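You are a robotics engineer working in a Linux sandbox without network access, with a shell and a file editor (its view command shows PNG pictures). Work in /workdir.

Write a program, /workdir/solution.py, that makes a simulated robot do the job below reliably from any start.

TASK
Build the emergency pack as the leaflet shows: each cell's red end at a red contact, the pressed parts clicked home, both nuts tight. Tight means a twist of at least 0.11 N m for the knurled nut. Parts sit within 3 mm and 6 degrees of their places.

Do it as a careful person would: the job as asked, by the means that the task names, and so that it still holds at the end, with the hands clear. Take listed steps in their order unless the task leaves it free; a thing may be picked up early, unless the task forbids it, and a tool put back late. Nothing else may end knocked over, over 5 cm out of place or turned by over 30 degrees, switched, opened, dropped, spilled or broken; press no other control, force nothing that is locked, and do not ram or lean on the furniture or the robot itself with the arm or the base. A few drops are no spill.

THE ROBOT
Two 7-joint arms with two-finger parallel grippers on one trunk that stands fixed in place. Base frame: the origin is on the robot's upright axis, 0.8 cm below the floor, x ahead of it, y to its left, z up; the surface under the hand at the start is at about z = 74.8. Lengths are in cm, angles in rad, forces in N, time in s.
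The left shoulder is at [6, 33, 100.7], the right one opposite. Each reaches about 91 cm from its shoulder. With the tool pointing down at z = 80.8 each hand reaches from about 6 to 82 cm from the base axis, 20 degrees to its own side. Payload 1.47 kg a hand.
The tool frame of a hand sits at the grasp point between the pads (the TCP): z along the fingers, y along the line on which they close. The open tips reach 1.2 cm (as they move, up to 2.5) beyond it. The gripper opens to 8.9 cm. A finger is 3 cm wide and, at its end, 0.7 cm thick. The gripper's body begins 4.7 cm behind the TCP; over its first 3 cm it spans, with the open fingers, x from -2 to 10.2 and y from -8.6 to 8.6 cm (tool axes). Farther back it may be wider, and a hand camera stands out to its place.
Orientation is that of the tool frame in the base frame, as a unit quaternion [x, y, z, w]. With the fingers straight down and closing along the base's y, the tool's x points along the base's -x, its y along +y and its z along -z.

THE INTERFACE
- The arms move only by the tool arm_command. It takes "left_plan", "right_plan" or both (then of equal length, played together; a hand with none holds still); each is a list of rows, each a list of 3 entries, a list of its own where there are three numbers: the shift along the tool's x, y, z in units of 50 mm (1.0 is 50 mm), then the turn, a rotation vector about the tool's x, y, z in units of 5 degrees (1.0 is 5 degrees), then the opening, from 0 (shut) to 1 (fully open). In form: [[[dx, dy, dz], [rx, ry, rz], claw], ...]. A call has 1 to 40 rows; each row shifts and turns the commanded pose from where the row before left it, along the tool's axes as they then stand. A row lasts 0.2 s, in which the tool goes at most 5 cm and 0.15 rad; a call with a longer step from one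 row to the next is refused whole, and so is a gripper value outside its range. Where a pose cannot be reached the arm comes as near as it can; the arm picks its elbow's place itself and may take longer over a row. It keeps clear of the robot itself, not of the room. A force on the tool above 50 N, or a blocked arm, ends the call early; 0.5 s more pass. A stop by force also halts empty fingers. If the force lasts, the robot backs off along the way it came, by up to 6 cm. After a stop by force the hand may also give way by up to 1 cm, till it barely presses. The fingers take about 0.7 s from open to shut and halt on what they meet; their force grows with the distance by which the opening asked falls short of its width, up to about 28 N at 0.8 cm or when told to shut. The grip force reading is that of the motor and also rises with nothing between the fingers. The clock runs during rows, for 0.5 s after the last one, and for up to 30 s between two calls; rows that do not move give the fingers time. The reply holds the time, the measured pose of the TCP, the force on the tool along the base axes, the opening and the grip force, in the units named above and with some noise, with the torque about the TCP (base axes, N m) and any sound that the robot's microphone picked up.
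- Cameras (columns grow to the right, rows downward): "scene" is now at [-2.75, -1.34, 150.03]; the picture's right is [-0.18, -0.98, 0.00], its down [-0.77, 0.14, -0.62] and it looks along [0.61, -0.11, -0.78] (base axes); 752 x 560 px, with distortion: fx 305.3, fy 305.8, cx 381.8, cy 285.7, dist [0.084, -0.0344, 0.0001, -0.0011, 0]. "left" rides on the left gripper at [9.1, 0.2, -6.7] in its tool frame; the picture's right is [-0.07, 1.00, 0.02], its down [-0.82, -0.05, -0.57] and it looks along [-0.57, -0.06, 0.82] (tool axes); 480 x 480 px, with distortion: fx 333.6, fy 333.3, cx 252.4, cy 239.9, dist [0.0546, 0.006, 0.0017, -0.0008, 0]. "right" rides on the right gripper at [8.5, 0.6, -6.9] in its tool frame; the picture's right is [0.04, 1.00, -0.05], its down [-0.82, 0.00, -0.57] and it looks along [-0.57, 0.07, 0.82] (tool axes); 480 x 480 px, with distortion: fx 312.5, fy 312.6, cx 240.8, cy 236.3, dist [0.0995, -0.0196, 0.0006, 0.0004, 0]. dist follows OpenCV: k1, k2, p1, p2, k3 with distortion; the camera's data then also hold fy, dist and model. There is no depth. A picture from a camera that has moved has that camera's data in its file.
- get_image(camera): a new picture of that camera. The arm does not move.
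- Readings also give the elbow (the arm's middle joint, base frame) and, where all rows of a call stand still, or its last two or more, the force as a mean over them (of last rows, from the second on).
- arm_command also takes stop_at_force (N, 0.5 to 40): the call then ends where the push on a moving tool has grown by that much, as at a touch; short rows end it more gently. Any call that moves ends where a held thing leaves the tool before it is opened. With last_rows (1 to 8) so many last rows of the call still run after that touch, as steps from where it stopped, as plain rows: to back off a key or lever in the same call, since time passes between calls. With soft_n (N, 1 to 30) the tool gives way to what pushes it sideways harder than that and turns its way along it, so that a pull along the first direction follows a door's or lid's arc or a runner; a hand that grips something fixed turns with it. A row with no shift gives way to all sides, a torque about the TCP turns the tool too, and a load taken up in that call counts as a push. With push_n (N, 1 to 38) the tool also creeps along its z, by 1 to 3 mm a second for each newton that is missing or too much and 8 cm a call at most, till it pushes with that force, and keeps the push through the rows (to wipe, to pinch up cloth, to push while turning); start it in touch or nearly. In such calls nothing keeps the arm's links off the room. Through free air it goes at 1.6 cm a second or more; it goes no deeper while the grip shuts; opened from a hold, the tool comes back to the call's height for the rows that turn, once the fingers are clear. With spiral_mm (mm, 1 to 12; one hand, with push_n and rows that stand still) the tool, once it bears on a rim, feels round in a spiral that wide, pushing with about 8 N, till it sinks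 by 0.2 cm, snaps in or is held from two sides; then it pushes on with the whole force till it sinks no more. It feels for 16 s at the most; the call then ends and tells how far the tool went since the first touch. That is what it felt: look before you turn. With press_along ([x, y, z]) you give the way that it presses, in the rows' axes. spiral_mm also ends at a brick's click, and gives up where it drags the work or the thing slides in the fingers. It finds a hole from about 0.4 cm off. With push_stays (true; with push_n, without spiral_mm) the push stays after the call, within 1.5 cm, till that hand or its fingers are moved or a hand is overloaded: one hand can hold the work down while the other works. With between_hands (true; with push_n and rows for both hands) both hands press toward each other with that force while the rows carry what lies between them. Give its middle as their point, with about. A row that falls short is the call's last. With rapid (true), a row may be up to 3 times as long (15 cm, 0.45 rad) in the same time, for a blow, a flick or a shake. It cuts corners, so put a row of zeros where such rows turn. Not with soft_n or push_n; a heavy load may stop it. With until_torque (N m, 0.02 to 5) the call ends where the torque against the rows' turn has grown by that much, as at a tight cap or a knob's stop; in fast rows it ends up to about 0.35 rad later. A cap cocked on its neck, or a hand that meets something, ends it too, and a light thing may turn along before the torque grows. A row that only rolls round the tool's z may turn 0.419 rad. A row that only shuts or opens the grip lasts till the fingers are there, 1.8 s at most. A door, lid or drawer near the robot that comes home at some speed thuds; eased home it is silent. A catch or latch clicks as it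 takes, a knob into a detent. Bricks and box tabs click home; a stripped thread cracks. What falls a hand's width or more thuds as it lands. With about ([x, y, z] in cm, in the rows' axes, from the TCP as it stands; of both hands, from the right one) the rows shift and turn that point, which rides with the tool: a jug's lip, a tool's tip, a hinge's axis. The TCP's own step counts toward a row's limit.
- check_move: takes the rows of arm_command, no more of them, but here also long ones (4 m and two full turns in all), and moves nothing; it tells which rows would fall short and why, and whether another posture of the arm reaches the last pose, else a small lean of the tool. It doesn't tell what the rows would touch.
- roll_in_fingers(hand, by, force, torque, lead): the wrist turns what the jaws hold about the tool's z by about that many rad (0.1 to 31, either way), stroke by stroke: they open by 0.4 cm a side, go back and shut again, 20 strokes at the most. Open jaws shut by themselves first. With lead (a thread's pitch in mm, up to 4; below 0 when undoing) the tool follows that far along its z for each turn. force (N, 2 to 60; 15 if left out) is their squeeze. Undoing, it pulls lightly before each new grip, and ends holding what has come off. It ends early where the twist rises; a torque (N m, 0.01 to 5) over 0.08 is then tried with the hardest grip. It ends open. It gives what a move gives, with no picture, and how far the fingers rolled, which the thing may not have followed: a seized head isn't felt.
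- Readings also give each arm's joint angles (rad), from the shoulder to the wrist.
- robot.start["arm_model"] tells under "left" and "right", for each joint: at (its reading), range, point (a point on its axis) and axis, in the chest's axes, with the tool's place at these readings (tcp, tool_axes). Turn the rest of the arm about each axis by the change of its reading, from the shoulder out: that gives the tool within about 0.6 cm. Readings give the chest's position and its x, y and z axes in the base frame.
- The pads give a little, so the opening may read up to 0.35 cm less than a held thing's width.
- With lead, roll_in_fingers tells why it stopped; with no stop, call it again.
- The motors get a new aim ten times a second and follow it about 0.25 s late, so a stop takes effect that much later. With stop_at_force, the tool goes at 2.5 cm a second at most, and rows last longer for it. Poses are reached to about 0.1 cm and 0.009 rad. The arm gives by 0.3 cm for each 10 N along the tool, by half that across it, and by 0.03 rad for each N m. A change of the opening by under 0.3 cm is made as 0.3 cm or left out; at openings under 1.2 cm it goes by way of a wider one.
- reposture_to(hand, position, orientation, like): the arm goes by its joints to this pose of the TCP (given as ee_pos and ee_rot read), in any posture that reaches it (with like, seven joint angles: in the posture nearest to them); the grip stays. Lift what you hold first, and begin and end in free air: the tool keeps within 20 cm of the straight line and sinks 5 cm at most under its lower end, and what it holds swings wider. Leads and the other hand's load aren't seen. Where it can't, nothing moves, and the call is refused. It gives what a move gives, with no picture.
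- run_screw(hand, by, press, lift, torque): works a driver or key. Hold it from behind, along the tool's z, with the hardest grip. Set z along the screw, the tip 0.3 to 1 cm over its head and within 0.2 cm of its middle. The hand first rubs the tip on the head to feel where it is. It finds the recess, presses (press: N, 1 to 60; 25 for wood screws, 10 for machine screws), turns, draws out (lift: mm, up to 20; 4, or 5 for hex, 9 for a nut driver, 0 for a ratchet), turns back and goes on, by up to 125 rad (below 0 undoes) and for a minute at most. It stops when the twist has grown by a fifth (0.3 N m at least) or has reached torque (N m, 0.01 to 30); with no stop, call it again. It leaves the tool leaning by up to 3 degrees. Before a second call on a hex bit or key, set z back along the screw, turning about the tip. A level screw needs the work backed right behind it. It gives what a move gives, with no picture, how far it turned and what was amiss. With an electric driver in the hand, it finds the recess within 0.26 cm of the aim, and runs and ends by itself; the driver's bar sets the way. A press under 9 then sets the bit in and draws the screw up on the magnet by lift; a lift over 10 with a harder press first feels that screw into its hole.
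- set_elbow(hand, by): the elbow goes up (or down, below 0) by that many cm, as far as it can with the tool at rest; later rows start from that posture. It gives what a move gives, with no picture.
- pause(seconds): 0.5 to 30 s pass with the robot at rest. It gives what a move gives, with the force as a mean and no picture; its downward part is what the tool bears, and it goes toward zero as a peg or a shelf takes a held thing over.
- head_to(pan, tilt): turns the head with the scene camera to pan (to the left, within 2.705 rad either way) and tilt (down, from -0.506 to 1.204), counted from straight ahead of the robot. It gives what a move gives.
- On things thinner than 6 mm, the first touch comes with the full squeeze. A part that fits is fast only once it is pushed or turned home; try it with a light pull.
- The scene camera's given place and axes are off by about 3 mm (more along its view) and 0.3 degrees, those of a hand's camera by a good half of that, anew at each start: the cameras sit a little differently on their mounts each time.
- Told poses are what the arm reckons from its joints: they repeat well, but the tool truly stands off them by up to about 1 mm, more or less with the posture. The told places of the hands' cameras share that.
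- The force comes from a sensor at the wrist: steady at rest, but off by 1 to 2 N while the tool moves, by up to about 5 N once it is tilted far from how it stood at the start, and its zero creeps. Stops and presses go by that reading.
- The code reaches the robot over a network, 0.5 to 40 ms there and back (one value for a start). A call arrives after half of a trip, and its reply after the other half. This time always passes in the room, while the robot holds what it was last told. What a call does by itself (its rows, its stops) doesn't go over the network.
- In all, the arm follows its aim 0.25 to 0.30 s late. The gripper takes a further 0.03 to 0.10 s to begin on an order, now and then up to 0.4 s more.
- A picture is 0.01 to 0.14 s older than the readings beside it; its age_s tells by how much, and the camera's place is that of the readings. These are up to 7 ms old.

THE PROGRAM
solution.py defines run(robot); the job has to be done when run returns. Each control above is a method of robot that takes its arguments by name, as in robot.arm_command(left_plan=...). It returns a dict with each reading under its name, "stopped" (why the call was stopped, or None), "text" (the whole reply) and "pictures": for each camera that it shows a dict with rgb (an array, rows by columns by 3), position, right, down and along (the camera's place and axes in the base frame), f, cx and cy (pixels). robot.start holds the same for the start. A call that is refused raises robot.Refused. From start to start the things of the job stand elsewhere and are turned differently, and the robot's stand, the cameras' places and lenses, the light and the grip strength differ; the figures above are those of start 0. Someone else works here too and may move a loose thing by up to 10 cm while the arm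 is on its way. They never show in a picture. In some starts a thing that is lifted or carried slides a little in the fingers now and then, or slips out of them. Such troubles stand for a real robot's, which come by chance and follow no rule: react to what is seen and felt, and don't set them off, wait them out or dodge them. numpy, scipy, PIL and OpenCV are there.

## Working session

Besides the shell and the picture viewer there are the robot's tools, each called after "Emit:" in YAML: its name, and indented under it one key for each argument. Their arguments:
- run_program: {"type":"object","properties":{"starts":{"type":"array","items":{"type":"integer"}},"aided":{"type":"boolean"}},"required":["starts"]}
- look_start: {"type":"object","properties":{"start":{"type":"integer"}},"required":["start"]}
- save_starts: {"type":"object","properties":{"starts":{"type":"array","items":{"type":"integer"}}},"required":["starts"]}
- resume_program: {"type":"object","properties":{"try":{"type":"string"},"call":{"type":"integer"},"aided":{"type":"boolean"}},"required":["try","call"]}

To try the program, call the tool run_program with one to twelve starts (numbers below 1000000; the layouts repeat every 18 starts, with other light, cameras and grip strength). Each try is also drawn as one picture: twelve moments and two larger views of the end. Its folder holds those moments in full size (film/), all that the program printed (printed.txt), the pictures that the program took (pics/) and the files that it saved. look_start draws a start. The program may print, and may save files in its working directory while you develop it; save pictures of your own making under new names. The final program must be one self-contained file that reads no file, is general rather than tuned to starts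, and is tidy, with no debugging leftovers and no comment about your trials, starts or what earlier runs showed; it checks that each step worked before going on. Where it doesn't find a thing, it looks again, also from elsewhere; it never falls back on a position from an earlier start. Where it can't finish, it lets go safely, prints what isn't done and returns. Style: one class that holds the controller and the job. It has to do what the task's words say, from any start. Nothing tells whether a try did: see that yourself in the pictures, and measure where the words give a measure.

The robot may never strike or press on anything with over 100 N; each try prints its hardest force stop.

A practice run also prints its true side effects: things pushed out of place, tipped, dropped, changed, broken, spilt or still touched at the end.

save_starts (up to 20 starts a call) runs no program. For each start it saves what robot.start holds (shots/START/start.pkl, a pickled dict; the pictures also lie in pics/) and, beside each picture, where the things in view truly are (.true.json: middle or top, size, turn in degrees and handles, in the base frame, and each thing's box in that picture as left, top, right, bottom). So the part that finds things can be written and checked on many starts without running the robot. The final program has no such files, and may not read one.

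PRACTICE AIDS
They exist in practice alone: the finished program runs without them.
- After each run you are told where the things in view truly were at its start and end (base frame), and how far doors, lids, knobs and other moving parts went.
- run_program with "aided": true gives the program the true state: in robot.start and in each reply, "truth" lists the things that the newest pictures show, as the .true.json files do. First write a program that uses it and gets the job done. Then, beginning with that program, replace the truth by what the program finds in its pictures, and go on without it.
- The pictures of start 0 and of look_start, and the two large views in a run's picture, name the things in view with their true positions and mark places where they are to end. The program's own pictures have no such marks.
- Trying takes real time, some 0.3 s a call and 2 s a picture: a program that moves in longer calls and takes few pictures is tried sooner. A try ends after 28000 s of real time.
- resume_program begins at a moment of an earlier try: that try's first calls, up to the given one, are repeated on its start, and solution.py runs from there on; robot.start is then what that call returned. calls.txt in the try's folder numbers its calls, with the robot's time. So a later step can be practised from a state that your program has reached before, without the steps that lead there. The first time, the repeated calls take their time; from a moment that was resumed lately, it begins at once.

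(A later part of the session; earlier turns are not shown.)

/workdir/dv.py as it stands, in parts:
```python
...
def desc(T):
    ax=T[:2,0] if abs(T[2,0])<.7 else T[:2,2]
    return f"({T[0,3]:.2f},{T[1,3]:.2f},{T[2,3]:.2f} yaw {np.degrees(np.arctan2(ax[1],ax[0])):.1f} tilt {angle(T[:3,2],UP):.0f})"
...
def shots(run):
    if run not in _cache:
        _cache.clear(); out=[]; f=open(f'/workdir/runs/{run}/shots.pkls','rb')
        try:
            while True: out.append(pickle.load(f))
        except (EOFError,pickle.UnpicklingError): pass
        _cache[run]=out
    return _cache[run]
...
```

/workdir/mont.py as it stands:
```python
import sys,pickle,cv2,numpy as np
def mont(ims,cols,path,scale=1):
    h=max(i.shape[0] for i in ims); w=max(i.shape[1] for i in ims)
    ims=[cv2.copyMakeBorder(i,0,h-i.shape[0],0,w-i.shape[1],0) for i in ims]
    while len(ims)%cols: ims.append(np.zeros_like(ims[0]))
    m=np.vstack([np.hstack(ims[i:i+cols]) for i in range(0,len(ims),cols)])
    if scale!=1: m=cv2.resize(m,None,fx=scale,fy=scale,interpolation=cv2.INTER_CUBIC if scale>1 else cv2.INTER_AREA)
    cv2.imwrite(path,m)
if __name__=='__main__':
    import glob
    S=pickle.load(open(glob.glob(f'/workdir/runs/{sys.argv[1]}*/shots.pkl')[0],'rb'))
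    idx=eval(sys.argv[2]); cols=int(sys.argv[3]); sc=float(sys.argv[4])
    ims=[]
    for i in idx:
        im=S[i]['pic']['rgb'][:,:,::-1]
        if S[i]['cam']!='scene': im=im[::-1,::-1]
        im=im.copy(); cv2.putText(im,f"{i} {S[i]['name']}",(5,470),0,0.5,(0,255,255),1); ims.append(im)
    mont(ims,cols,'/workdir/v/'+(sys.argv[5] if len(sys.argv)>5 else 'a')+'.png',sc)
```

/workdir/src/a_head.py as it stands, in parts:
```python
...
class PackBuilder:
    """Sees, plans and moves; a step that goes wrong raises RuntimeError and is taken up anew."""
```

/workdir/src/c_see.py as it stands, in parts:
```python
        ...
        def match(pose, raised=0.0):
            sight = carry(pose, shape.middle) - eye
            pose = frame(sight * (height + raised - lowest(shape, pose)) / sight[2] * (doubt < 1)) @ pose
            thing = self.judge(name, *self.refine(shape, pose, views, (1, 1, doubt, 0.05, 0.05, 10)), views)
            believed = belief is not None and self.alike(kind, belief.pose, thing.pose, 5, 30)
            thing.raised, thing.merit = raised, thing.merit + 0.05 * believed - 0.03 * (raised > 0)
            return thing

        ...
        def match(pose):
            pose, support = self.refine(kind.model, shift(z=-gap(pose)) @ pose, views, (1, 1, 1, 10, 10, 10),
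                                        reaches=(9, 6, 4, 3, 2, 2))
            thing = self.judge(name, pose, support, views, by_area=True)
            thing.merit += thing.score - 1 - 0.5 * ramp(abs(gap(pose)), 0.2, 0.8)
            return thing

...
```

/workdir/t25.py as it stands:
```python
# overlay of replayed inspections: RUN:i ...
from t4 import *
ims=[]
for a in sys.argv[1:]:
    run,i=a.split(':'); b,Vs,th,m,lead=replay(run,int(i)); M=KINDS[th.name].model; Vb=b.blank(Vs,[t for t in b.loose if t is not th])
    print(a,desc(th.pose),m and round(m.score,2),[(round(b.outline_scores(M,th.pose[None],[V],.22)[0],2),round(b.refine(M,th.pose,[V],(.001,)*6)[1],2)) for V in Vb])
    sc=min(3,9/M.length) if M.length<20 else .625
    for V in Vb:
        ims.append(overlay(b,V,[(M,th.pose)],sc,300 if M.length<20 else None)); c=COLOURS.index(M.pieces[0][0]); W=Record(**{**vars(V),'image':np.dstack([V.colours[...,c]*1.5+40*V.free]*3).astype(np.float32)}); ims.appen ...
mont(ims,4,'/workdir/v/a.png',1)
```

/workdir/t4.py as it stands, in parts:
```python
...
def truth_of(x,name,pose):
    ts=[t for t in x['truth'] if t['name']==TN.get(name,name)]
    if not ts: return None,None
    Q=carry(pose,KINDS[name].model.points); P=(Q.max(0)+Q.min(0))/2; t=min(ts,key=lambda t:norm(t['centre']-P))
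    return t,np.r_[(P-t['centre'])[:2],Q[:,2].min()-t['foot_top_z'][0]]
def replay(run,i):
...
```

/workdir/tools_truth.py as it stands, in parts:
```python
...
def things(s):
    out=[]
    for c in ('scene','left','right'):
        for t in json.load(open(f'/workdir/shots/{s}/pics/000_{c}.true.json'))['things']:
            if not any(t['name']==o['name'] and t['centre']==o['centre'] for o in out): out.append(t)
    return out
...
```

View /workdir/v/a.png

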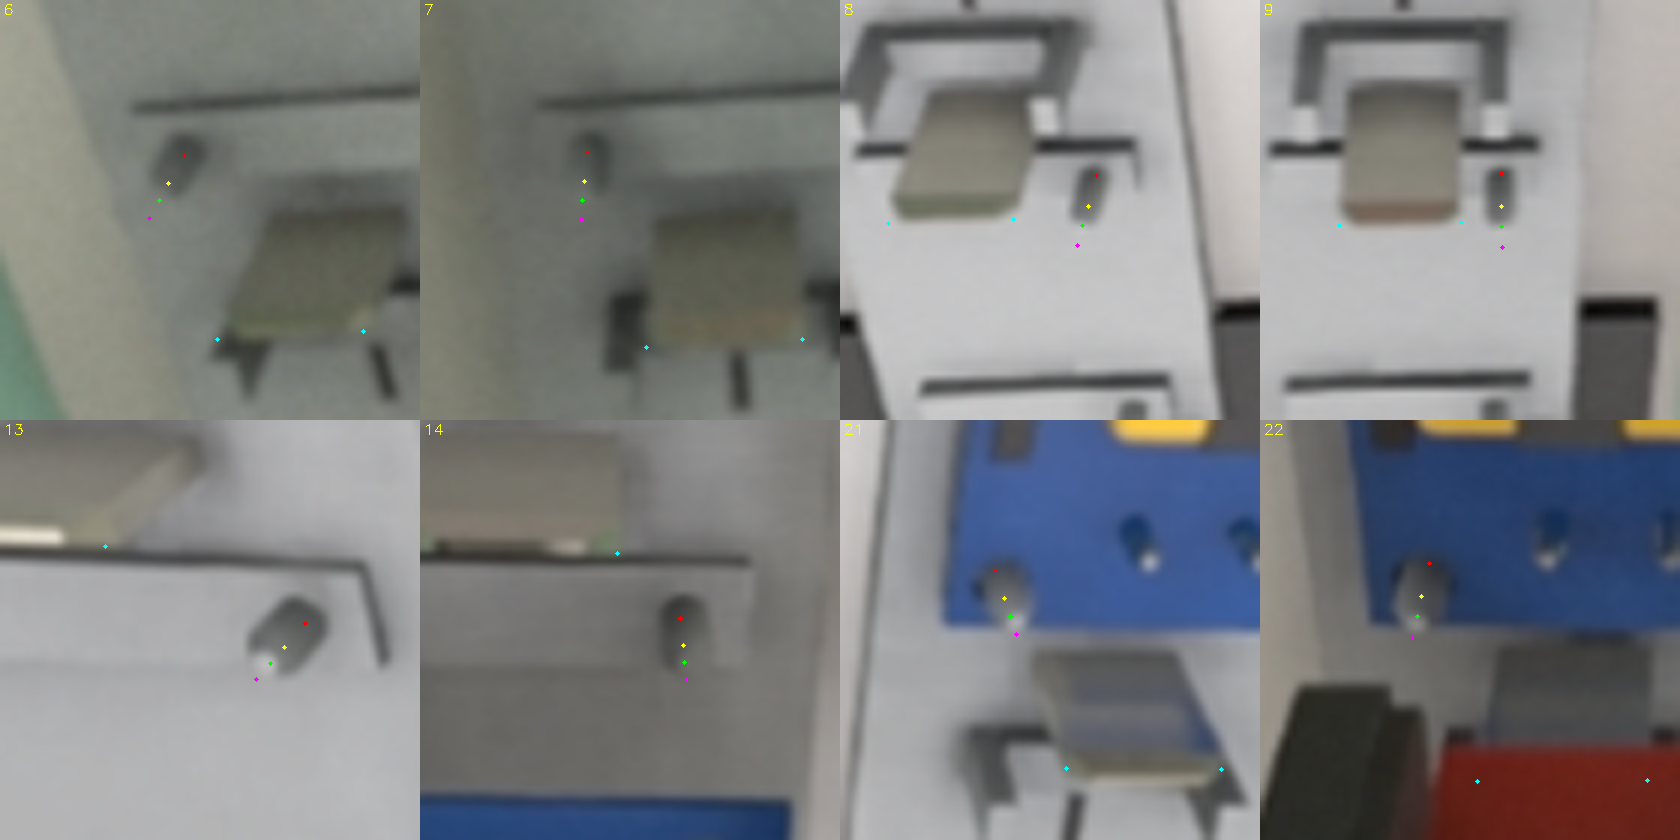

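```bash
cd /workdir && cat > solution.py <<'E'
import numpy as np
from scipy.spatial.transform import Rotation
LIFT=0.25
def run(robot):
    r=robot.pause(seconds=0.5); R=Rotation.from_quat(r['right_ee_rot']).as_matrix()
    def go(d,claw,still=2):
        r=robot.arm_command(right_plan=[[(np.array(d)@R/5).tolist(),[0,0,0],claw]]+[[[0,0,0],[0,0,0],claw]]*still); print(r['right_ee_pos'],r['right_gripper_width'],r['right_wrist_force'],'snap' in r['text']); return r
    def tr():
        r=robot.get_image(camera='right'); print([(t['name'],t['centre'],t['tilt'],t['foot_top_z']) for t in r['truth'] if t['name'] in('pack chassis',)])
    go([0,0,0],2.6/8.9); tr(); go([0,0,LIFT],2.6/8.9); go([0,0,0],0)
    d=np.array([-.3,-.18,-1])*.2
    for k in range(1,14):
        if 'snap' in go(d,0)['text']: break
    go(-k*d+[0,0,-.1],0); go([0,0,0],3/8.9); tr(); go([0,0,.6],3/8.9); tr(); go([0,0,4],3/8.9); tr()
E
```

```text
(no output)
```

Emit:
resume_program:
  try: "028_start0"
  call: 116
  aided: true

```text
start 0: the program ran to its end; ended at 211 s after 19 calls; force stops 0; side effects: none; picture: runs/030_start0/film.png
truly, at the start (base frame, cm): end cover middle [36.6, -40.0, 76.0], turned 171.0 degrees; end cover middle [49.8, 28.3, 76.0], turned -6.0 degrees; charger board middle [48.9, -27.2, 75.6], turned -105.0 degrees; plug-in fuse middle [64.1, -24.9, 75.3], turned 14.0 degrees; battery cell middle [64.0, 28.4, 76.2], turned 6.0 degrees; battery cell middle [75.6, 28.3, 75.7], turned 1.0 degrees; mains terminal middle [51.6, 17.6, 75.5], turned -76.0 degrees; lamp terminal middle [49.6, -6.0, 75.5], turned -167.0 degrees; long hood middle [70.7, 3.3, 76.6], turned 83.0 degrees; test button middle [57.7, -44.7, 75.4], turned -125.0 degrees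; knurled nut middle [75.0, -37.0, 75.9], turned -26.0 degrees; knurled nut middle [49.1, -13.7, 75.9], turned 131.0 degrees; pack chassis middle [58.8, -6.9, 77.4], turned -91.0 degrees
truly, at the end (base frame, cm): end cover middle [36.6, -40.0, 76.0], turned 171.0 degrees; end cover middle [49.8, 28.3, 76.0], turned -6.0 degrees; charger board middle [58.9, 0.5, 77.0], turned -91.0 degrees; plug-in fuse middle [59.3, -1.3, 77.1], turned -91.0 degrees; battery cell middle [64.0, 28.4, 76.2], turned 6.0 degrees; battery cell middle [75.6, 28.3, 75.7], turned 1.0 degrees; mains terminal middle [51.6, 17.6, 75.5], turned -76.0 degrees; lamp terminal middle [49.6, -6.0, 75.5], turned -167.0 degrees; long hood middle [70.7, 3.3, 76.6], turned 83.0 degrees; knurled nut middle [75.0, -37.0, 75.9], turned -26.0 degrees; knurled nut middle [49.1, -13.7, 75.9], turned 131.0 degrees; pack chassis middle [58.8, -6.9, 77.4], turned -91.0 degrees; leaflet middle [90.4, -4.7, 88.0], turned -96.0 degrees
[59.38, -1.21, 79.59] 2.6 [-0.1, -0.1, -0.3] False
[('pack chassis', [58.9, -6.8, 77.4], 0, [75.4, 79.4])]
[59.4, -1.18, 79.8] 2.6 [-0.2, 0.0, -0.3] False
[59.4, -1.18, 79.8] 1.99 [-0.3, -0.1, -0.3] False
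[59.29, -1.28, 79.79] 1.99 [0.9, 0.4, 1.7] False
[59.28, -1.28, 79.79] 1.99 [1.2, 0.8, 4.5] False
[59.29, -1.28, 79.78] 1.99 [0.1, 0.0, 7.4] False
[59.28, -1.29, 79.77] 1.99 [0.5, 0.4, 9.6] False
[59.3, -1.28, 79.77] 1.99 [-0.4, -0.1, 12.3] False
[59.31, -1.29, 79.76] 1.99 [-0.3, 0.1, 14.6] False
[59.31, -1.25, 79.7] 1.99 [0.7, 0.3, 15.6] True
[59.28, -1.27, 79.73] 1.99 [0.0, -0.1, -0.1] False
[59.31, -1.28, 79.73] 3.0 [0.1, 0.0, -0.1] False
[('pack chassis', [58.8, -6.9, 77.4], 0, [75.4, 79.4])]
[59.33, -1.25, 80.3] 3.0 [-0.3, -0.2, -0.2] False
[('pack chassis', [58.8, -6.9, 77.4], 0, [75.4, 79.4])]
[59.35, -1.25, 84.35] 3.0 [-0.1, -0.2, 0.0] False
[('pack chassis', [58.8, -6.9, 77.4], 0, [75.4, 79.4])]
```

```bash
cd /workdir && sed -i 's/^LIFT=0.25/LIFT=0.0/' solution.py
```

```text
(no output)
```

Emit:
resume_program:
  try: "028_start0"
  call: 116
  aided: true

```text
start 0: the program ran to its end; ended at 212 s after 20 calls; force stops 0; side effects: none; picture: runs/031_start0/film.png
truly, at the start (base frame, cm): end cover middle [36.6, -40.0, 76.0], turned 171.0 degrees; end cover middle [49.8, 28.3, 76.0], turned -6.0 degrees; charger board middle [48.9, -27.2, 75.6], turned -105.0 degrees; plug-in fuse middle [64.1, -24.9, 75.3], turned 14.0 degrees; battery cell middle [64.0, 28.4, 76.2], turned 6.0 degrees; battery cell middle [75.6, 28.3, 75.7], turned 1.0 degrees; mains terminal middle [51.6, 17.6, 75.5], turned -76.0 degrees; lamp terminal middle [49.6, -6.0, 75.5], turned -167.0 degrees; long hood middle [70.7, 3.3, 76.6], turned 83.0 degrees; test button middle [57.7, -44.7, 75.4], turned -125.0 degrees; knurled nut middle [75.0, -37.0, 75.9], turned -26.0 degrees; knurled nut middle [49.1, -13.7, 75.9], turned 131.0 degrees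; pack chassis middle [58.8, -6.9, 77.4], turned -91.0 degrees
truly, at the end (base frame, cm): end cover middle [36.6, -40.0, 76.0], turned 171.0 degrees; end cover middle [49.8, 28.3, 76.0], turned -6.0 degrees; charger board middle [58.7, 0.6, 77.4], turned -90.0 degrees; plug-in fuse middle [59.1, -1.2, 77.5], turned -90.0 degrees; battery cell middle [64.0, 28.4, 76.2], turned 6.0 degrees; battery cell middle [75.6, 28.3, 75.7], turned 1.0 degrees; mains terminal middle [51.6, 17.6, 75.5], turned -76.0 degrees; lamp terminal middle [49.6, -6.0, 75.5], turned -167.0 degrees; long hood middle [70.7, 3.3, 76.6], turned 83.0 degrees; knurled nut middle [75.0, -37.0, 75.9], turned -26.0 degrees; knurled nut middle [49.1, -13.7, 75.9], turned 131.0 degrees; pack chassis middle [58.7, -6.8, 77.7], turned -90.0 degrees; leaflet middle [90.4, -4.7, 88.0], turned -96.0 degrees
[59.38, -1.21, 79.59] 2.6 [0.0, 0.0, -0.1] False
[('pack chassis', [58.9, -6.8, 77.4], 0, [75.4, 79.4])]
[59.38, -1.21, 79.6] 2.6 [-0.2, -0.1, -0.2] False
[59.38, -1.21, 79.6] 1.99 [-0.2, -0.2, 0.0] False
[59.33, -1.25, 79.57] 1.99 [0.3, -0.1, 2.6] False
[59.33, -1.25, 79.57] 1.99 [0.2, 0.0, 5.2] False
[59.38, -1.24, 79.56] 1.99 [-0.7, -0.6, 8.0] False
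[59.37, -1.24, 79.56] 1.99 [-0.8, -0.5, 10.4] False
[59.36, -1.24, 79.55] 1.99 [0.1, 0.2, 12.3] False
[59.36, -1.24, 79.55] 1.99 [-1.5, -0.8, 15.5] False
[59.35, -1.24, 79.54] 1.99 [-0.3, 0.0, 17.3] False
[59.3, -1.23, 79.46] 1.99 [-0.2, -0.1, 19.0] True
[59.29, -1.27, 79.47] 1.99 [-0.5, -0.7, 0.4] False
[59.37, -1.29, 79.47] 3.0 [1.8, -0.5, -0.4] False
[('pack chassis', [58.7, -6.9, 77.5], 4, [75.4, 79.7])]
[59.3, -1.27, 80.05] 3.0 [0.3, -0.2, -1.1] False
[('pack chassis', [58.5, -6.9, 77.8], 1, [75.4, 80.2])]
[59.33, -1.21, 84.14] 3.0 [0.0, 0.0, -0.3] False
[('pack chassis', [58.7, -6.8, 77.7], 2, [75.4, 79.9])]
```

```bash
cd /workdir; head -14 runs/028_start13/printed.txt | cut -c1-150; grep -n "inspect mains" -A14 runs/028_start13/log.txt | cut -c1-300 | head -40; export OMP_NUM_THREADS=1; python3 - <<'E'
from dv import *
S=shots('028_start13'); print([(x['n'],x['what']) for x in S[28:]])
E
```

```text
cell: it slipped out of the fingers
mains terminal: it slipped out of the fingers
mains terminal: it is not to be seen on the bench
mains terminal: it is not to be seen on the bench
mains terminal: it is not to be seen on the bench
Traceback (most recent call last):
  File "solution.py", line 1558, in run
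    b=Drop(robot); b.build(); b.log('end',len(b.mounted),'real %.0f'%(time.time()-b.t0))
                   ~~~~~~~^^
  File "solution.py", line 1435, in build
57:276/50 t439  inspect mains terminal right (64.36,-28.46,74.71 yaw 59.0 tilt 0.0) d 0.1 sc [0.93] err [ 0.06 -0.06  0.01] tyaw 59.0 ttilt 0
58-279/50 t446  take right move [0. 0. 0. 0.] roll 0 to (39.40,0.66,74.72 yaw 90.0 tilt 0.0) gape 1.8 w 2.68/2.70 g 27.5 off [0.03 0.   0.02] [1.74 0.04 0.77 2.17]
59-286/50 t461    touch 0.77 above aim [-0.5  0.   0.8]
60:299/52 t478  inspect mains terminal left (39.42,0.67,74.72 yaw 90.5 tilt 0.0) d 0.0 sc [0.96] err [ 0.02 -0.03  0.02] tyaw 90.0 ttilt 0
61-302/52 t485  take left mount gape 1.8 w 2.68/2.70 g 27.7 off [-0.01  0.    0.06] [ 2.26 -0.12  0.58 -0.71]
62-303/53 t485   held mains terminal first [-0.01  0.   -0.01] [ 0.1  0.4 -0.1] sup 0.90 err [0.01 0.08 0.01] tyaw 90.0 ttilt 0
63-311/55 t493   pack left moved (-0.00,0.01,-0.00 yaw 0.0 tilt 0.0) sup 0.78
64-311/55 t493   held mains terminal second [-0.    0.   -0.01] [ 0.1 -0.2 -0.1] sup 0.88 err [0.05 0.03 0.03] tyaw 85.0 ttilt 0
65-320/55 t511    OFF left (9.78,22.00,-1.75 yaw -6.0 tilt 0.2) [ 0.73  0.21  0.04  2.24 -0.02  0.69 -0.78]
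66-320/55 t511   insert mains terminal [-0.6  -1.98]
67-320/55 t511   spot [ 9.78 21.99] [ 9.78 22.  ] [-0.21 -0.08  0.7 ] left 1
68-320/55 t511 TROUBLE mains terminal it slipped out of the fingers
69-348/61 t547 parts hood0.83[73.  9.] cover0.76[ 39. -36.] cover0.62[48. -7.] butto0.94[68. 42.] lamp 0.82[ 53. -25.] nut0.90[52.  7.] nut0.92[ 66. -35.]
70-372/67 t591 parts hood0.79[73.  9.] cover0.85[ 39. -36.] cover0.68[48. -7.] butto0.95[68. 42.] lamp 0.79[ 53. -25.] nut0.92[ 66. -35.] nut0.91[52.  7.]
71-396/73 t637 parts hood0.78[73.  9.] cover0.80[ 39. -36.] cover0.65[48. -7.] butto0.95[68. 42.] lamp 0.83[ 53. -25.] nut0.91[52.  7.] nut0.90[ 66. -35.]
[(28, 'take'), (29, 'seat cell'), (30, 'seat cell'), (31, 'check cell'), (32, 'inspect cell'), (33, 'inspect cell'), (34, 'survey'), (35, 'survey'), (36, 'survey'), (37, 'survey'), (38, 'survey'), (39, 'survey'), (40, 'inspect cell'), (41, 'inspect cell'), (42, 'inspect cell'), (43, 'inspect cell'), (44, 'take'), (45, 'seat cell'), (46, 'seat cell'), (47, 'check cell'), (48, 'inspect mains terminal'), (49, 'inspect mains terminal'), (50, 'inspect mains terminal'), (51, 'inspect mains terminal'), (52, 'take'), (53, 'seat mains terminal'), (54, 'seat mains terminal'), (55, 'survey'), (56, 'survey'), (57, 'survey'), (58, 'survey'), (59, 'survey'), (60, 'survey'), (61, 'survey'), (62, 'survey'), (63, 'survey'), (64, 'survey'), (65, 'survey'), (66, 'survey'), (67, 'survey'), (68, 'survey'), (69, 'survey'), (70, 'survey'), (71, 'survey'), (72, 'survey'), (73, 'survey'), (74, 'survey'), (75, 'survey'), (76, 'survey'), (77, 'survey'), (78, 'survey')]
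```

```bash
cd /workdir && cat t4.py t27.py t29.py t1b.py; grep -h "inspect hood" runs/02[0138]*/log.txt | grep -o "sc \[.*\] " | cut -c1-10 | sort | uniq -c | tr '\n' ' '
```

```text
# replay inspections
from dv import *
def truth_of(x,name,pose):
    ts=[t for t in x['truth'] if t['name']==TN.get(name,name)]
    if not ts: return None,None
    Q=carry(pose,KINDS[name].model.points); P=(Q.max(0)+Q.min(0))/2; t=min(ts,key=lambda t:norm(t['centre']-P))
    return t,np.r_[(P-t['centre'])[:2],Q[:,2].min()-t['foot_top_z'][0]]
def replay(run,i):
    S=shots(run); x=S[i]; name=x['what'][8:]; b=revive(x); Vs=[getview(y) for y in S[i-1:i+1] if y['what']==x['what'] and x['call']-y['call']<4]
    th=min([t for t in b.loose if t.name==name],key=lambda t:norm((t.pose-b.arms[x['hand']].aim)[:2,3]))
    b.set_fingers=lambda *a:0; b.two_views=lambda *a:Vs; J=[]; j0=b.judge
    def judge(*a,**k): J.append(j0(*a,**k)); return J[-1]
    b.judge=judge
    try: b.inspect(Record(thing=th,source=np.eye(4),grip=np.eye(4),hand=x['hand'],width=1,gape=1))
    except RuntimeError: return b,Vs,th,None,max([j.score for j in J],default=0)
    m=[j for j in J if j.pose is th.pose][-1]
    return b,Vs,th,m,m.merit-max([j.merit for j in J if not b.alike(KINDS[name],th.pose,j.pose,1,20)],default=0)
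def pairs(run):
    S=shots(run); return [i for i,x in enumerate(S) if x['what'].startswith('inspect') and not (i+1<len(S) and S[i+1]['what']==x['what'] and S[i+1]['call']-x['call']<4)]
if __name__=='__main__':
  for run in sys.argv[1:]:
    ok=[]
    for i in pairs(run):
        t0=time.time(); b,Vs,th,m,lead=replay(run,i); t,e=truth_of(shots(run)[i],th.name,th.pose)
        if m is None: ok.append(f'{i}{th.name[:3]}:LOST{lead:.2f}'); continue
        rp=(KINDS[th.name].repeats if abs(th.pose[2,2])>.5 else 360) or 1; ax=th.pose[:2,0] if abs(th.pose[2,0])<.7 else th.pose[:2,2]
        if t is None or abs(e).max()>.15 or abs((np.degrees(np.arctan2(ax[1],ax[0]))-t['yaw']+rp/2)%rp-rp/2)>2 or (abs(angle(th.pose[:3,2],UP)-t['tilt'])>2 and th.name!='cell') or lead<.1: print(run,i,th.name,desc(th.pose),'sc %.2f lead %.2f'%(m.score,lead),e,t and (t['yaw'],t['tilt']),'%.1fs'%(time.time()-t0))
        else: ok.append(f'{th.name[:3]}{m.score:.2f}+{lead:.1f}')
    print(run,' '.join(ok).replace('0.','.'))
from dv import *
import os
d='runs/025_start76/pics/'
def pic(f):
    p=json.load(open(f[:-4]+'.json')); p['rgb']=cv2.imread(f)[:,:,::-1]; return ('left' if 'left' in f else 'right'),p
fs=sorted(glob.glob(d+'*.png'),key=lambda f:int(os.path.basename(f).split('_')[0]))[3:]
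def load():
    b=builder(76)
    if os.path.exists('/tmp/b76.pkl'): vars(b).update(pickle.load(open('/tmp/b76.pkl','rb')))
    else:
        b.swing=lambda *a:0; b.align_hands=lambda:0; b.overview=lambda:[b.make_view(*pic(f)) for f in fs[:6]]
        b.learn_bench(); pickle.dump({k:v for k,v in vars(b).items() if not callable(v) and k!='robot'},open('/tmp/b76.pkl','wb'))
    b.mounted=STEPS[:6]; b.loose=[t for t in b.loose if t.name in('cover','nut','button')]; return b
if __name__=='__main__':
  b=load(); k=fs.index(d+'429_right.png'); ims=[]; print(desc(b.chassis))
  for j in range(4):
    Vs=[b.make_view(*pic(f)) for f in fs[k+6*j:k+6*j+6]]; Vb=b.blank(Vs,[b.tray])
    for en in (0,.95):
        t0=time.time(); th=b.find_part('hood',Vb,(b.chassis,BENCH),en); print(j,en,desc(th.pose),carry(th.pose,(0,0,1.85)),'%.2f %.2f'%(th.score,th.merit),'%.0fs'%(time.time()-t0))
        if j<2: ims+=[overlay(b,Vs[4],[(KINDS['hood'].model,th.pose)],2,560)[130:430]]
  mont(ims,2,'v/a.png')
from t28 import *
import t4
ims=[]
for b,Vs in cases():
    t0=time.time(); Vb=b.blank(Vs,[b.tray]); th=b.find_part('hood',Vb,(b.chassis,BENCH),.8); print(desc(th.pose),carry(th.pose,(0,0,1.85)),'%.2f %.2f %.0fs'%(th.score,th.merit,time.time()-t0))
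    ims+=[overlay(b,Vs[4],[(M,th.pose)],1,300)]
for run,i in [('021_start6',170),('021_start6',184),('021_start6',202),('024_start65',77),('024_start65',87)]:
    t0=time.time(); b,Vs,th,m,lead=t4.replay(run,i); print(run,i,desc(th.pose),m and '%.2f %.2f'%(m.score,m.merit),t4.truth_of(shots(run)[i],'hood',th.pose)[1],'%.0fs'%(time.time()-t0)); ims+=[overlay(b,Vs[-1],[(M,th.pose)],.625)]
mont(ims,4,'v/a.png')
# survey replay against the layout tables; also the score of a second (false) match of each kind
from t2 import *
import os
W={}
def lay(s):
    f=f'/tmp/lay{s}.pkl'
    if not os.path.exists(f): pickle.dump([(t.name,carry(t.pose,KINDS[t.name].model.middle)[:2]) for t in world(s).loose],open(f,'wb'))
    return pickle.load(open(f,'rb'))
def survey(run):
    S=shots(run); b=revive(S[min(10,len(S)-1)]); views=[]
    for x in S[:6]: b.readings=x['state']['readings']; views.append(b.make_view(x['hand'],x['pic']))
    return b,views
if __name__=='__main__':
  for run in sys.argv[1:]:
    b,views=survey(run); t0=time.time(); L=lay(int(run.split('start')[1])%18)
    c=b.find("chassis", views, (np.eye(4), ((40, 85), (-35, 35))), ROUGH_TABLE_HEIGHT, doubt=1)
    b.find_parts(views); out=[]
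    for th in b.loose:
        e=min([norm(p-carry(th.pose,KINDS[th.name].model.middle)[:2]) for n,p in L if n==th.name],default=-1)
        if e>.9 or th.score<.66: out.append(f"{th.name[:4]} sc{th.score:.2f} e{e:.1f} t{angle(th.pose[:3,2],UP):.0f}")
    false=[]
    for n in SEARCH_ORDER:
        V=b.blank(views,[b.tray]+[t for t in b.loose if SEARCH_ORDER.index(t.name)<=SEARCH_ORDER.index(n)]); f=b.find(n,V,(b.chassis,BENCH),b.table)
        m=min([t.merit for t in b.loose if t.name==n],default=0)
        if f.score>.5 or m-f.merit<.2: false.append(f"{n[:4]}{f.score:.2f}/{m-f.merit:.2f}@{min(L,key=lambda l:norm(l[1]-f.pose[:2,3]))[0][:4] if min(norm(l[1]-f.pose[:2,3]) for l in L)<3 else carry(inv(b.chassis),f.pose[:3,3])[:2].round()}")
    print(run,len(b.loose),'ch %.2f %.1f'%(c.score,norm((c.pose-b.chassis)[:3])),*out,'|',*false,flush=True)
      1 sc [-0.77]       1 sc [-0.7]        1 sc [-0.83]       1 sc [0.59]        1 sc [0.62]        1 sc [0.65]        1 sc [0.67]        1 sc [0.72]        2 sc [0.73]        2 sc [0.74]        3 sc [0.75]        1 sc [0.77]        2 sc [0.78]        4 sc [0.79]        2 sc [0.81]        3 sc [0.82]        6 sc [0.83]        1 sc [0.84]        3 sc [0.85]        5 sc [0.86]        1 sc [0.87]        2 sc [0.88]        4 sc [0.89]        3 sc [0.8] e       3 sc [0.91]        4 sc [0.92]        2 sc [0.93]       13 sc [0.94]        9 sc [0.95]       18 sc [0.96]        9 sc [0.97]       17 sc [0.98]        6 sc [0.99]        4 sc [0.9] e 
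```

```bash
cd /workdir && export OMP_NUM_THREADS=1; cat > t31.py <<'E'
# weak hood inspections: plain match against trace
from t4 import *
import re,os
cases=[]
for f in sorted(glob.glob('runs/02[01348]*/log.txt')):
    for l in open(f):
        m=re.match(r'\d+/(\d+) .*inspect hood.*sc \[ ?(-?[\d.]+)',l)
        if m and float(m[2])<=.8: cases.append((f.split('/')[1],int(m[1])-1))
tr=PackBuilder.trace
def trace(s,things,*a): r=tr(s,things,*a); trace.last.append((things[0],Record(**vars(r)))); return r
PackBuilder.trace=trace
for run,i in cases[int(sys.argv[1])::2]:
    trace.last=[]; t0=time.time(); b,Vs,th,m,lead=replay(run,i); t,e=truth_of(shots(run)[i],'hood',th.pose)
    print(run,i,'truth',t and (t['yaw'],t['tilt']),e,'%.0fs'%(time.time()-t0),*[f"\n    plain {desc(a.pose)} {a.score:.2f} trace {desc(c.pose)} {c.score:.2f}" for a,c in trace.last],flush=True)
E
python3 t31.py 0 > /tmp/a.txt 2>&1 & python3 t31.py 1 > /tmp/b.txt 2>&1; wait; cat /tmp/a.txt /tmp/b.txt
```

```text
021_start6 144 truth (-83.0, 162) [ 0.1  -0.    0.62] 15s 
    plain (54.34,3.22,78.45 yaw 97.2 tilt 162) 0.76 trace (55.05,2.65,78.41 yaw 97.3 tilt 162) 0.94
021_start6 154 truth (-83.0, 162) [0.36 0.52 0.81] 15s 
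    plain (54.35,3.09,78.45 yaw 97.3 tilt 163) 0.71 trace (54.53,3.08,78.67 yaw 97.2 tilt 167) 0.89
021_start6 160 truth (-83.0, 162) [0.3  0.56 0.87] 15s 
    plain (54.71,3.13,78.45 yaw 97.3 tilt 162) 0.78 trace (54.83,3.12,78.70 yaw 97.3 tilt 165) 0.89
021_start6 164 truth (-83.0, 162) [0.29 0.12 0.7 ] 15s 
    plain (54.69,3.22,78.45 yaw 97.3 tilt 162) 0.77 trace (54.92,2.69,78.58 yaw 97.3 tilt 170) 0.88
021_start6 170 truth (-83.0, 162) [ 0.16 -0.03  0.33] 15s 
    plain (55.03,2.72,78.46 yaw 97.4 tilt 162) 0.76 trace (55.79,2.65,78.22 yaw 97.3 tilt 159) 0.96
021_start6 174 truth (-83.0, 162) [0.12 0.05 0.58] 16s 
    plain (54.84,3.20,78.49 yaw 97.2 tilt 162) 0.73 trace (55.57,2.71,78.38 yaw 97.2 tilt 163) 0.93
021_start6 178 truth (-83.0, 162) [0.15 0.03 0.56] 17s 
    plain (54.81,2.91,78.48 yaw 96.9 tilt 162) 0.69 trace (55.49,2.69,78.36 yaw 97.0 tilt 163) 0.92
021_start6 182 truth (-83.0, 162) [0.17 0.01 0.63] 16s 
    plain (54.86,2.60,78.47 yaw 96.9 tilt 162) 0.72 trace (55.50,2.66,78.43 yaw 96.9 tilt 163) 0.88
021_start6 186 truth (-83.0, 162) [-0.05  0.54  0.75] 16s 
    plain (54.79,3.23,78.47 yaw 96.9 tilt 162) 0.65 trace (55.04,3.25,78.86 yaw 97.3 tilt 172) 0.78
021_start6 204 truth (-83.0, 162) [0.06 0.   0.65] 16s 
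    plain (54.70,2.50,78.45 yaw 97.0 tilt 162) 0.65 trace (54.51,2.55,75.54 yaw -83.2 tilt 17) 0.90
021_start6 214 truth (-83.0, 162) [ 0.06 -0.19  0.56] 15s 
    plain (54.93,2.51,78.45 yaw 96.5 tilt 162) 0.65 trace (55.52,2.46,78.35 yaw 96.5 tilt 162) 0.88
024_start65 77 truth None None 14s 
    plain (72.02,9.47,73.28 yaw 97.0 tilt 0) 0.34 trace (71.20,9.72,73.64 yaw 94.5 tilt 8) 0.94
024_start65 81 truth None None 11s 
    plain (71.58,9.73,73.61 yaw 94.6 tilt 0) 0.74 trace (71.18,9.79,73.56 yaw 94.6 tilt 9) 0.93
024_start65 85 truth None None 15s 
    plain (71.58,9.81,73.31 yaw 94.5 tilt 0) 0.66 trace (71.18,9.79,73.64 yaw 94.4 tilt 8) 0.91
028_start0 76 truth (88.0, 162) [0.09 0.11 0.63] 1s
028_start6 88 truth (85.0, 162) [0.78 8.62 0.46] 12s 
    plain (48.06,12.69,75.14 yaw 85.2 tilt 0) 0.61 trace (48.24,14.34,75.17 yaw 85.1 tilt 6) 0.66
021_start6 148 truth (-83.0, 162) [0.08 0.15 0.56] 16s 
    plain (54.35,3.12,78.44 yaw 97.2 tilt 162) 0.75 trace (55.03,2.82,78.38 yaw 97.3 tilt 162) 0.93
021_start6 158 truth (-83.0, 162) [-0.04  0.    0.68] 17s 
    plain (54.33,3.22,78.44 yaw 97.2 tilt 162) 0.76 trace (54.74,2.64,78.55 yaw 97.2 tilt 169) 0.89
021_start6 162 truth (-83.0, 162) [0.38 0.08 0.84] 15s 
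    plain (54.78,2.62,78.45 yaw 97.4 tilt 162) 0.75 trace (54.93,2.64,78.69 yaw 97.3 tilt 166) 0.84
021_start6 166 truth (-83.0, 162) [ 0.63 -1.94  0.82] 15s 
    plain (54.90,1.59,78.44 yaw 97.3 tilt 162) 0.66 trace (55.21,0.63,78.68 yaw 97.2 tilt 168) 0.87
021_start6 172 truth (-83.0, 162) [-0.07  0.01  0.69] 14s 
    plain (54.97,2.66,78.45 yaw 97.4 tilt 162) 0.76 trace (55.28,2.64,78.57 yaw 97.3 tilt 170) 0.90
021_start6 176 truth (-83.0, 162) [0.17 0.05 0.57] 15s 
    plain (54.78,3.14,78.51 yaw 96.9 tilt 162) 0.74 trace (55.51,2.70,78.37 yaw 97.0 tilt 163) 0.94
021_start6 180 truth (-83.0, 162) [0.17 0.03 0.54] 16s 
    plain (54.69,4.25,78.46 yaw 96.7 tilt 162) 0.62 trace (55.51,2.69,78.34 yaw 97.0 tilt 163) 0.89
021_start6 184 truth (-83.0, 162) [0.17 0.05 0.59] 15s 
    plain (55.06,0.93,78.70 yaw 96.9 tilt 162) 0.69 trace (55.51,2.71,78.39 yaw 96.9 tilt 163) 0.93
021_start6 188 truth (-83.0, 162) [0.16 0.   0.55] 15s 
    plain (54.82,2.86,78.70 yaw 96.9 tilt 162) 0.64 trace (55.50,2.66,78.35 yaw 97.0 tilt 163) 0.89
021_start6 208 truth (-83.0, 162) [0.02 0.06 0.92] 15s 
    plain (54.84,2.54,78.45 yaw 96.8 tilt 162) 0.66 trace (55.25,2.68,78.77 yaw 96.8 tilt 167) 0.88
021_start6 218 truth (-83.0, 162) [ 0.06 -0.19  0.57] 15s 
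    plain (54.93,2.49,78.45 yaw 96.5 tilt 162) 0.65 trace (55.51,2.46,78.36 yaw 96.5 tilt 162) 0.89
024_start65 79 truth None None 11s 
    plain (71.33,12.75,73.28 yaw -85.8 tilt 0) 0.53 trace (71.30,8.06,73.58 yaw -85.5 tilt 8) 0.82
024_start65 83 truth None None 14s 
    plain (71.53,10.19,73.32 yaw 94.4 tilt 0) 0.68 trace (71.17,9.76,73.62 yaw 94.4 tilt 9) 0.92
024_start65 87 truth None None 16s 
    plain (71.50,10.36,73.29 yaw -85.5 tilt 0) 0.64 trace (71.16,9.80,73.62 yaw -85.5 tilt 8) 0.91
028_start5 81 truth (-107.0, 162) [ 0.11 -0.04  0.63] 15s 
    plain (39.02,-12.25,74.99 yaw 72.9 tilt 0) 0.62 trace (43.05,-0.27,78.22 yaw -107.0 tilt 162) 0.86
```

```bash
cd /workdir && export OMP_NUM_THREADS=1; grep -h -E "DROP|parts|inspect hood" runs/028_start6/log.txt | cut -c1-170; grep -h DROP runs/028*/log.txt | cut -d' ' -f5- | tr '\n' ' '; python3 t25.py 028_start6:88 028_start5:81
```

```text
42/10 t64 parts hood0.93[75. 14.] cover0.84[75. -4.] cover0.89[52. -9.] board0.86[46. 23.] cell0.81[67. 31.] cell0.71[75. 51.] mains0.96[85. 40.] fuse0.94[61. 53.] butto0
132/24 t206 parts hood0.96[75. 14.] cover0.89[75. -4.] cover0.88[52. -9.] cell0.78[67. 31.] cell0.75[75. 51.] mains0.93[85. 40.] fuse0.94[34. 14.] butto0.94[ 48. -27.] la
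391/65 t581  inspect hood left (75.54,14.20,74.86 yaw 94.1 tilt 0.0) d 0.1 sc [0.98] err [-0.06 -0.    0.05] tyaw -86.0 ttilt 0
410/67 t611  inspect hood left (44.47,0.87,74.86 yaw 60.3 tilt 0.0) d 0.1 sc [0.96] err [-0.03  0.07  0.05] tyaw -120.0 ttilt 0
422/69 t629 DROP hood [(array([ -0.12, -12.16,   1.14]), 162)]
448/75 t660 parts hood0.93[50.  4.] cover0.89[75. -4.] cover0.74[ 50. -11.] butto0.94[ 48. -27.] nut0.87[ 71. -18.] nut0.82[ 73. -24.]
454/77 t678  inspect hood left (50.44,4.49,78.44 yaw 90.8 tilt 162.0) d 0.3 sc [0.89] err [-0.2   0.2   0.65] tyaw -89.0 ttilt 162
505/79 t757  inspect hood left (47.47,1.28,74.85 yaw 60.3 tilt 0.0) d 0.3 sc [0.96] err [-0.03  0.09  0.04] tyaw 60.0 ttilt 0
517/81 t774 DROP hood [(array([ -0.32, -12.25,   1.64]), 90)]
543/87 t805 parts hood0.79[49.  5.] cover0.86[75. -4.] cover0.82[ 50. -11.] butto0.93[ 48. -27.] nut0.94[ 71. -18.] nut0.85[ 73. -24.]
549/89 t822  inspect hood left (49.07,4.57,77.16 yaw 85.6 tilt 90.2) d 0.0 sc [-0.7] err [ 3.26 -1.24  0.66] tyaw 85.0 ttilt 162
[(array([-0.42, 11.75,  1.27]), 162)] [(array([ 3.67, 14.84,  1.23]), 162)] [(array([  1.52, -17.12,   1.29]), 0)] [(array([ -3.61, -12.36,   1.19]), 162)] [(array([-0.06,  1.24,  2.99]), 18)] [(array([ 0.28, 12.05,  1.22]), 162)] [(array([-0.3 , 15.1 ,  1.22]), 162)] [(array([ 0.31, 13.46,  1.22]), 162)] [(array([-0.05, -1.14,  2.88]), 18)] [(array([-2.35, 11.67,  1.11]), 162)] [(array([  0.62, -10.43,   1.11]), 162)] [(array([ -0.58, -11.33,   1.11]), 162)] [(array([1.83, 8.09, 1.67]), 90)] [(array([ -0.12, -12.16,   1.14]), 162)] [(array([ -0.32, -12.25,   1.64]), 90)] [(array([ 1.16, 10.41,  1.19]), 162)] [(array([ 4.06, 10.62,  1.19]), 162)] [(array([ -1.43, -10.21,   1.19]), 162)] 028_start6:88 (48.24,14.34,75.17 yaw 85.1 tilt 6) 0.66 [(np.float64(0.46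), np.float64(0.25)), (np.float64(0.62), np.float64(0.61))]
028_start5:81 (43.05,-0.27,78.22 yaw -107.0 tilt 162) 0.86 [(np.float64(0.96), np.float64(0.98)), (np.float64(0.94), np.float64(0.99))]/workdir/dv.py:12: RuntimeWarning: invalid value encountered in power
  im=cv2.resize((255*(V.image[:,:,::-1]/255)**0.75).astype(np.uint8),None,fx=sc,fy=sc,interpolation=cv2.INTER_CUBIC)
/workdir/dv.py:12: RuntimeWarning: invalid value encountered in cast
  im=cv2.resize((255*(V.image[:,:,::-1]/255)**0.75).astype(np.uint8),None,fx=sc,fy=sc,interpolation=cv2.INTER_CUBIC)
```

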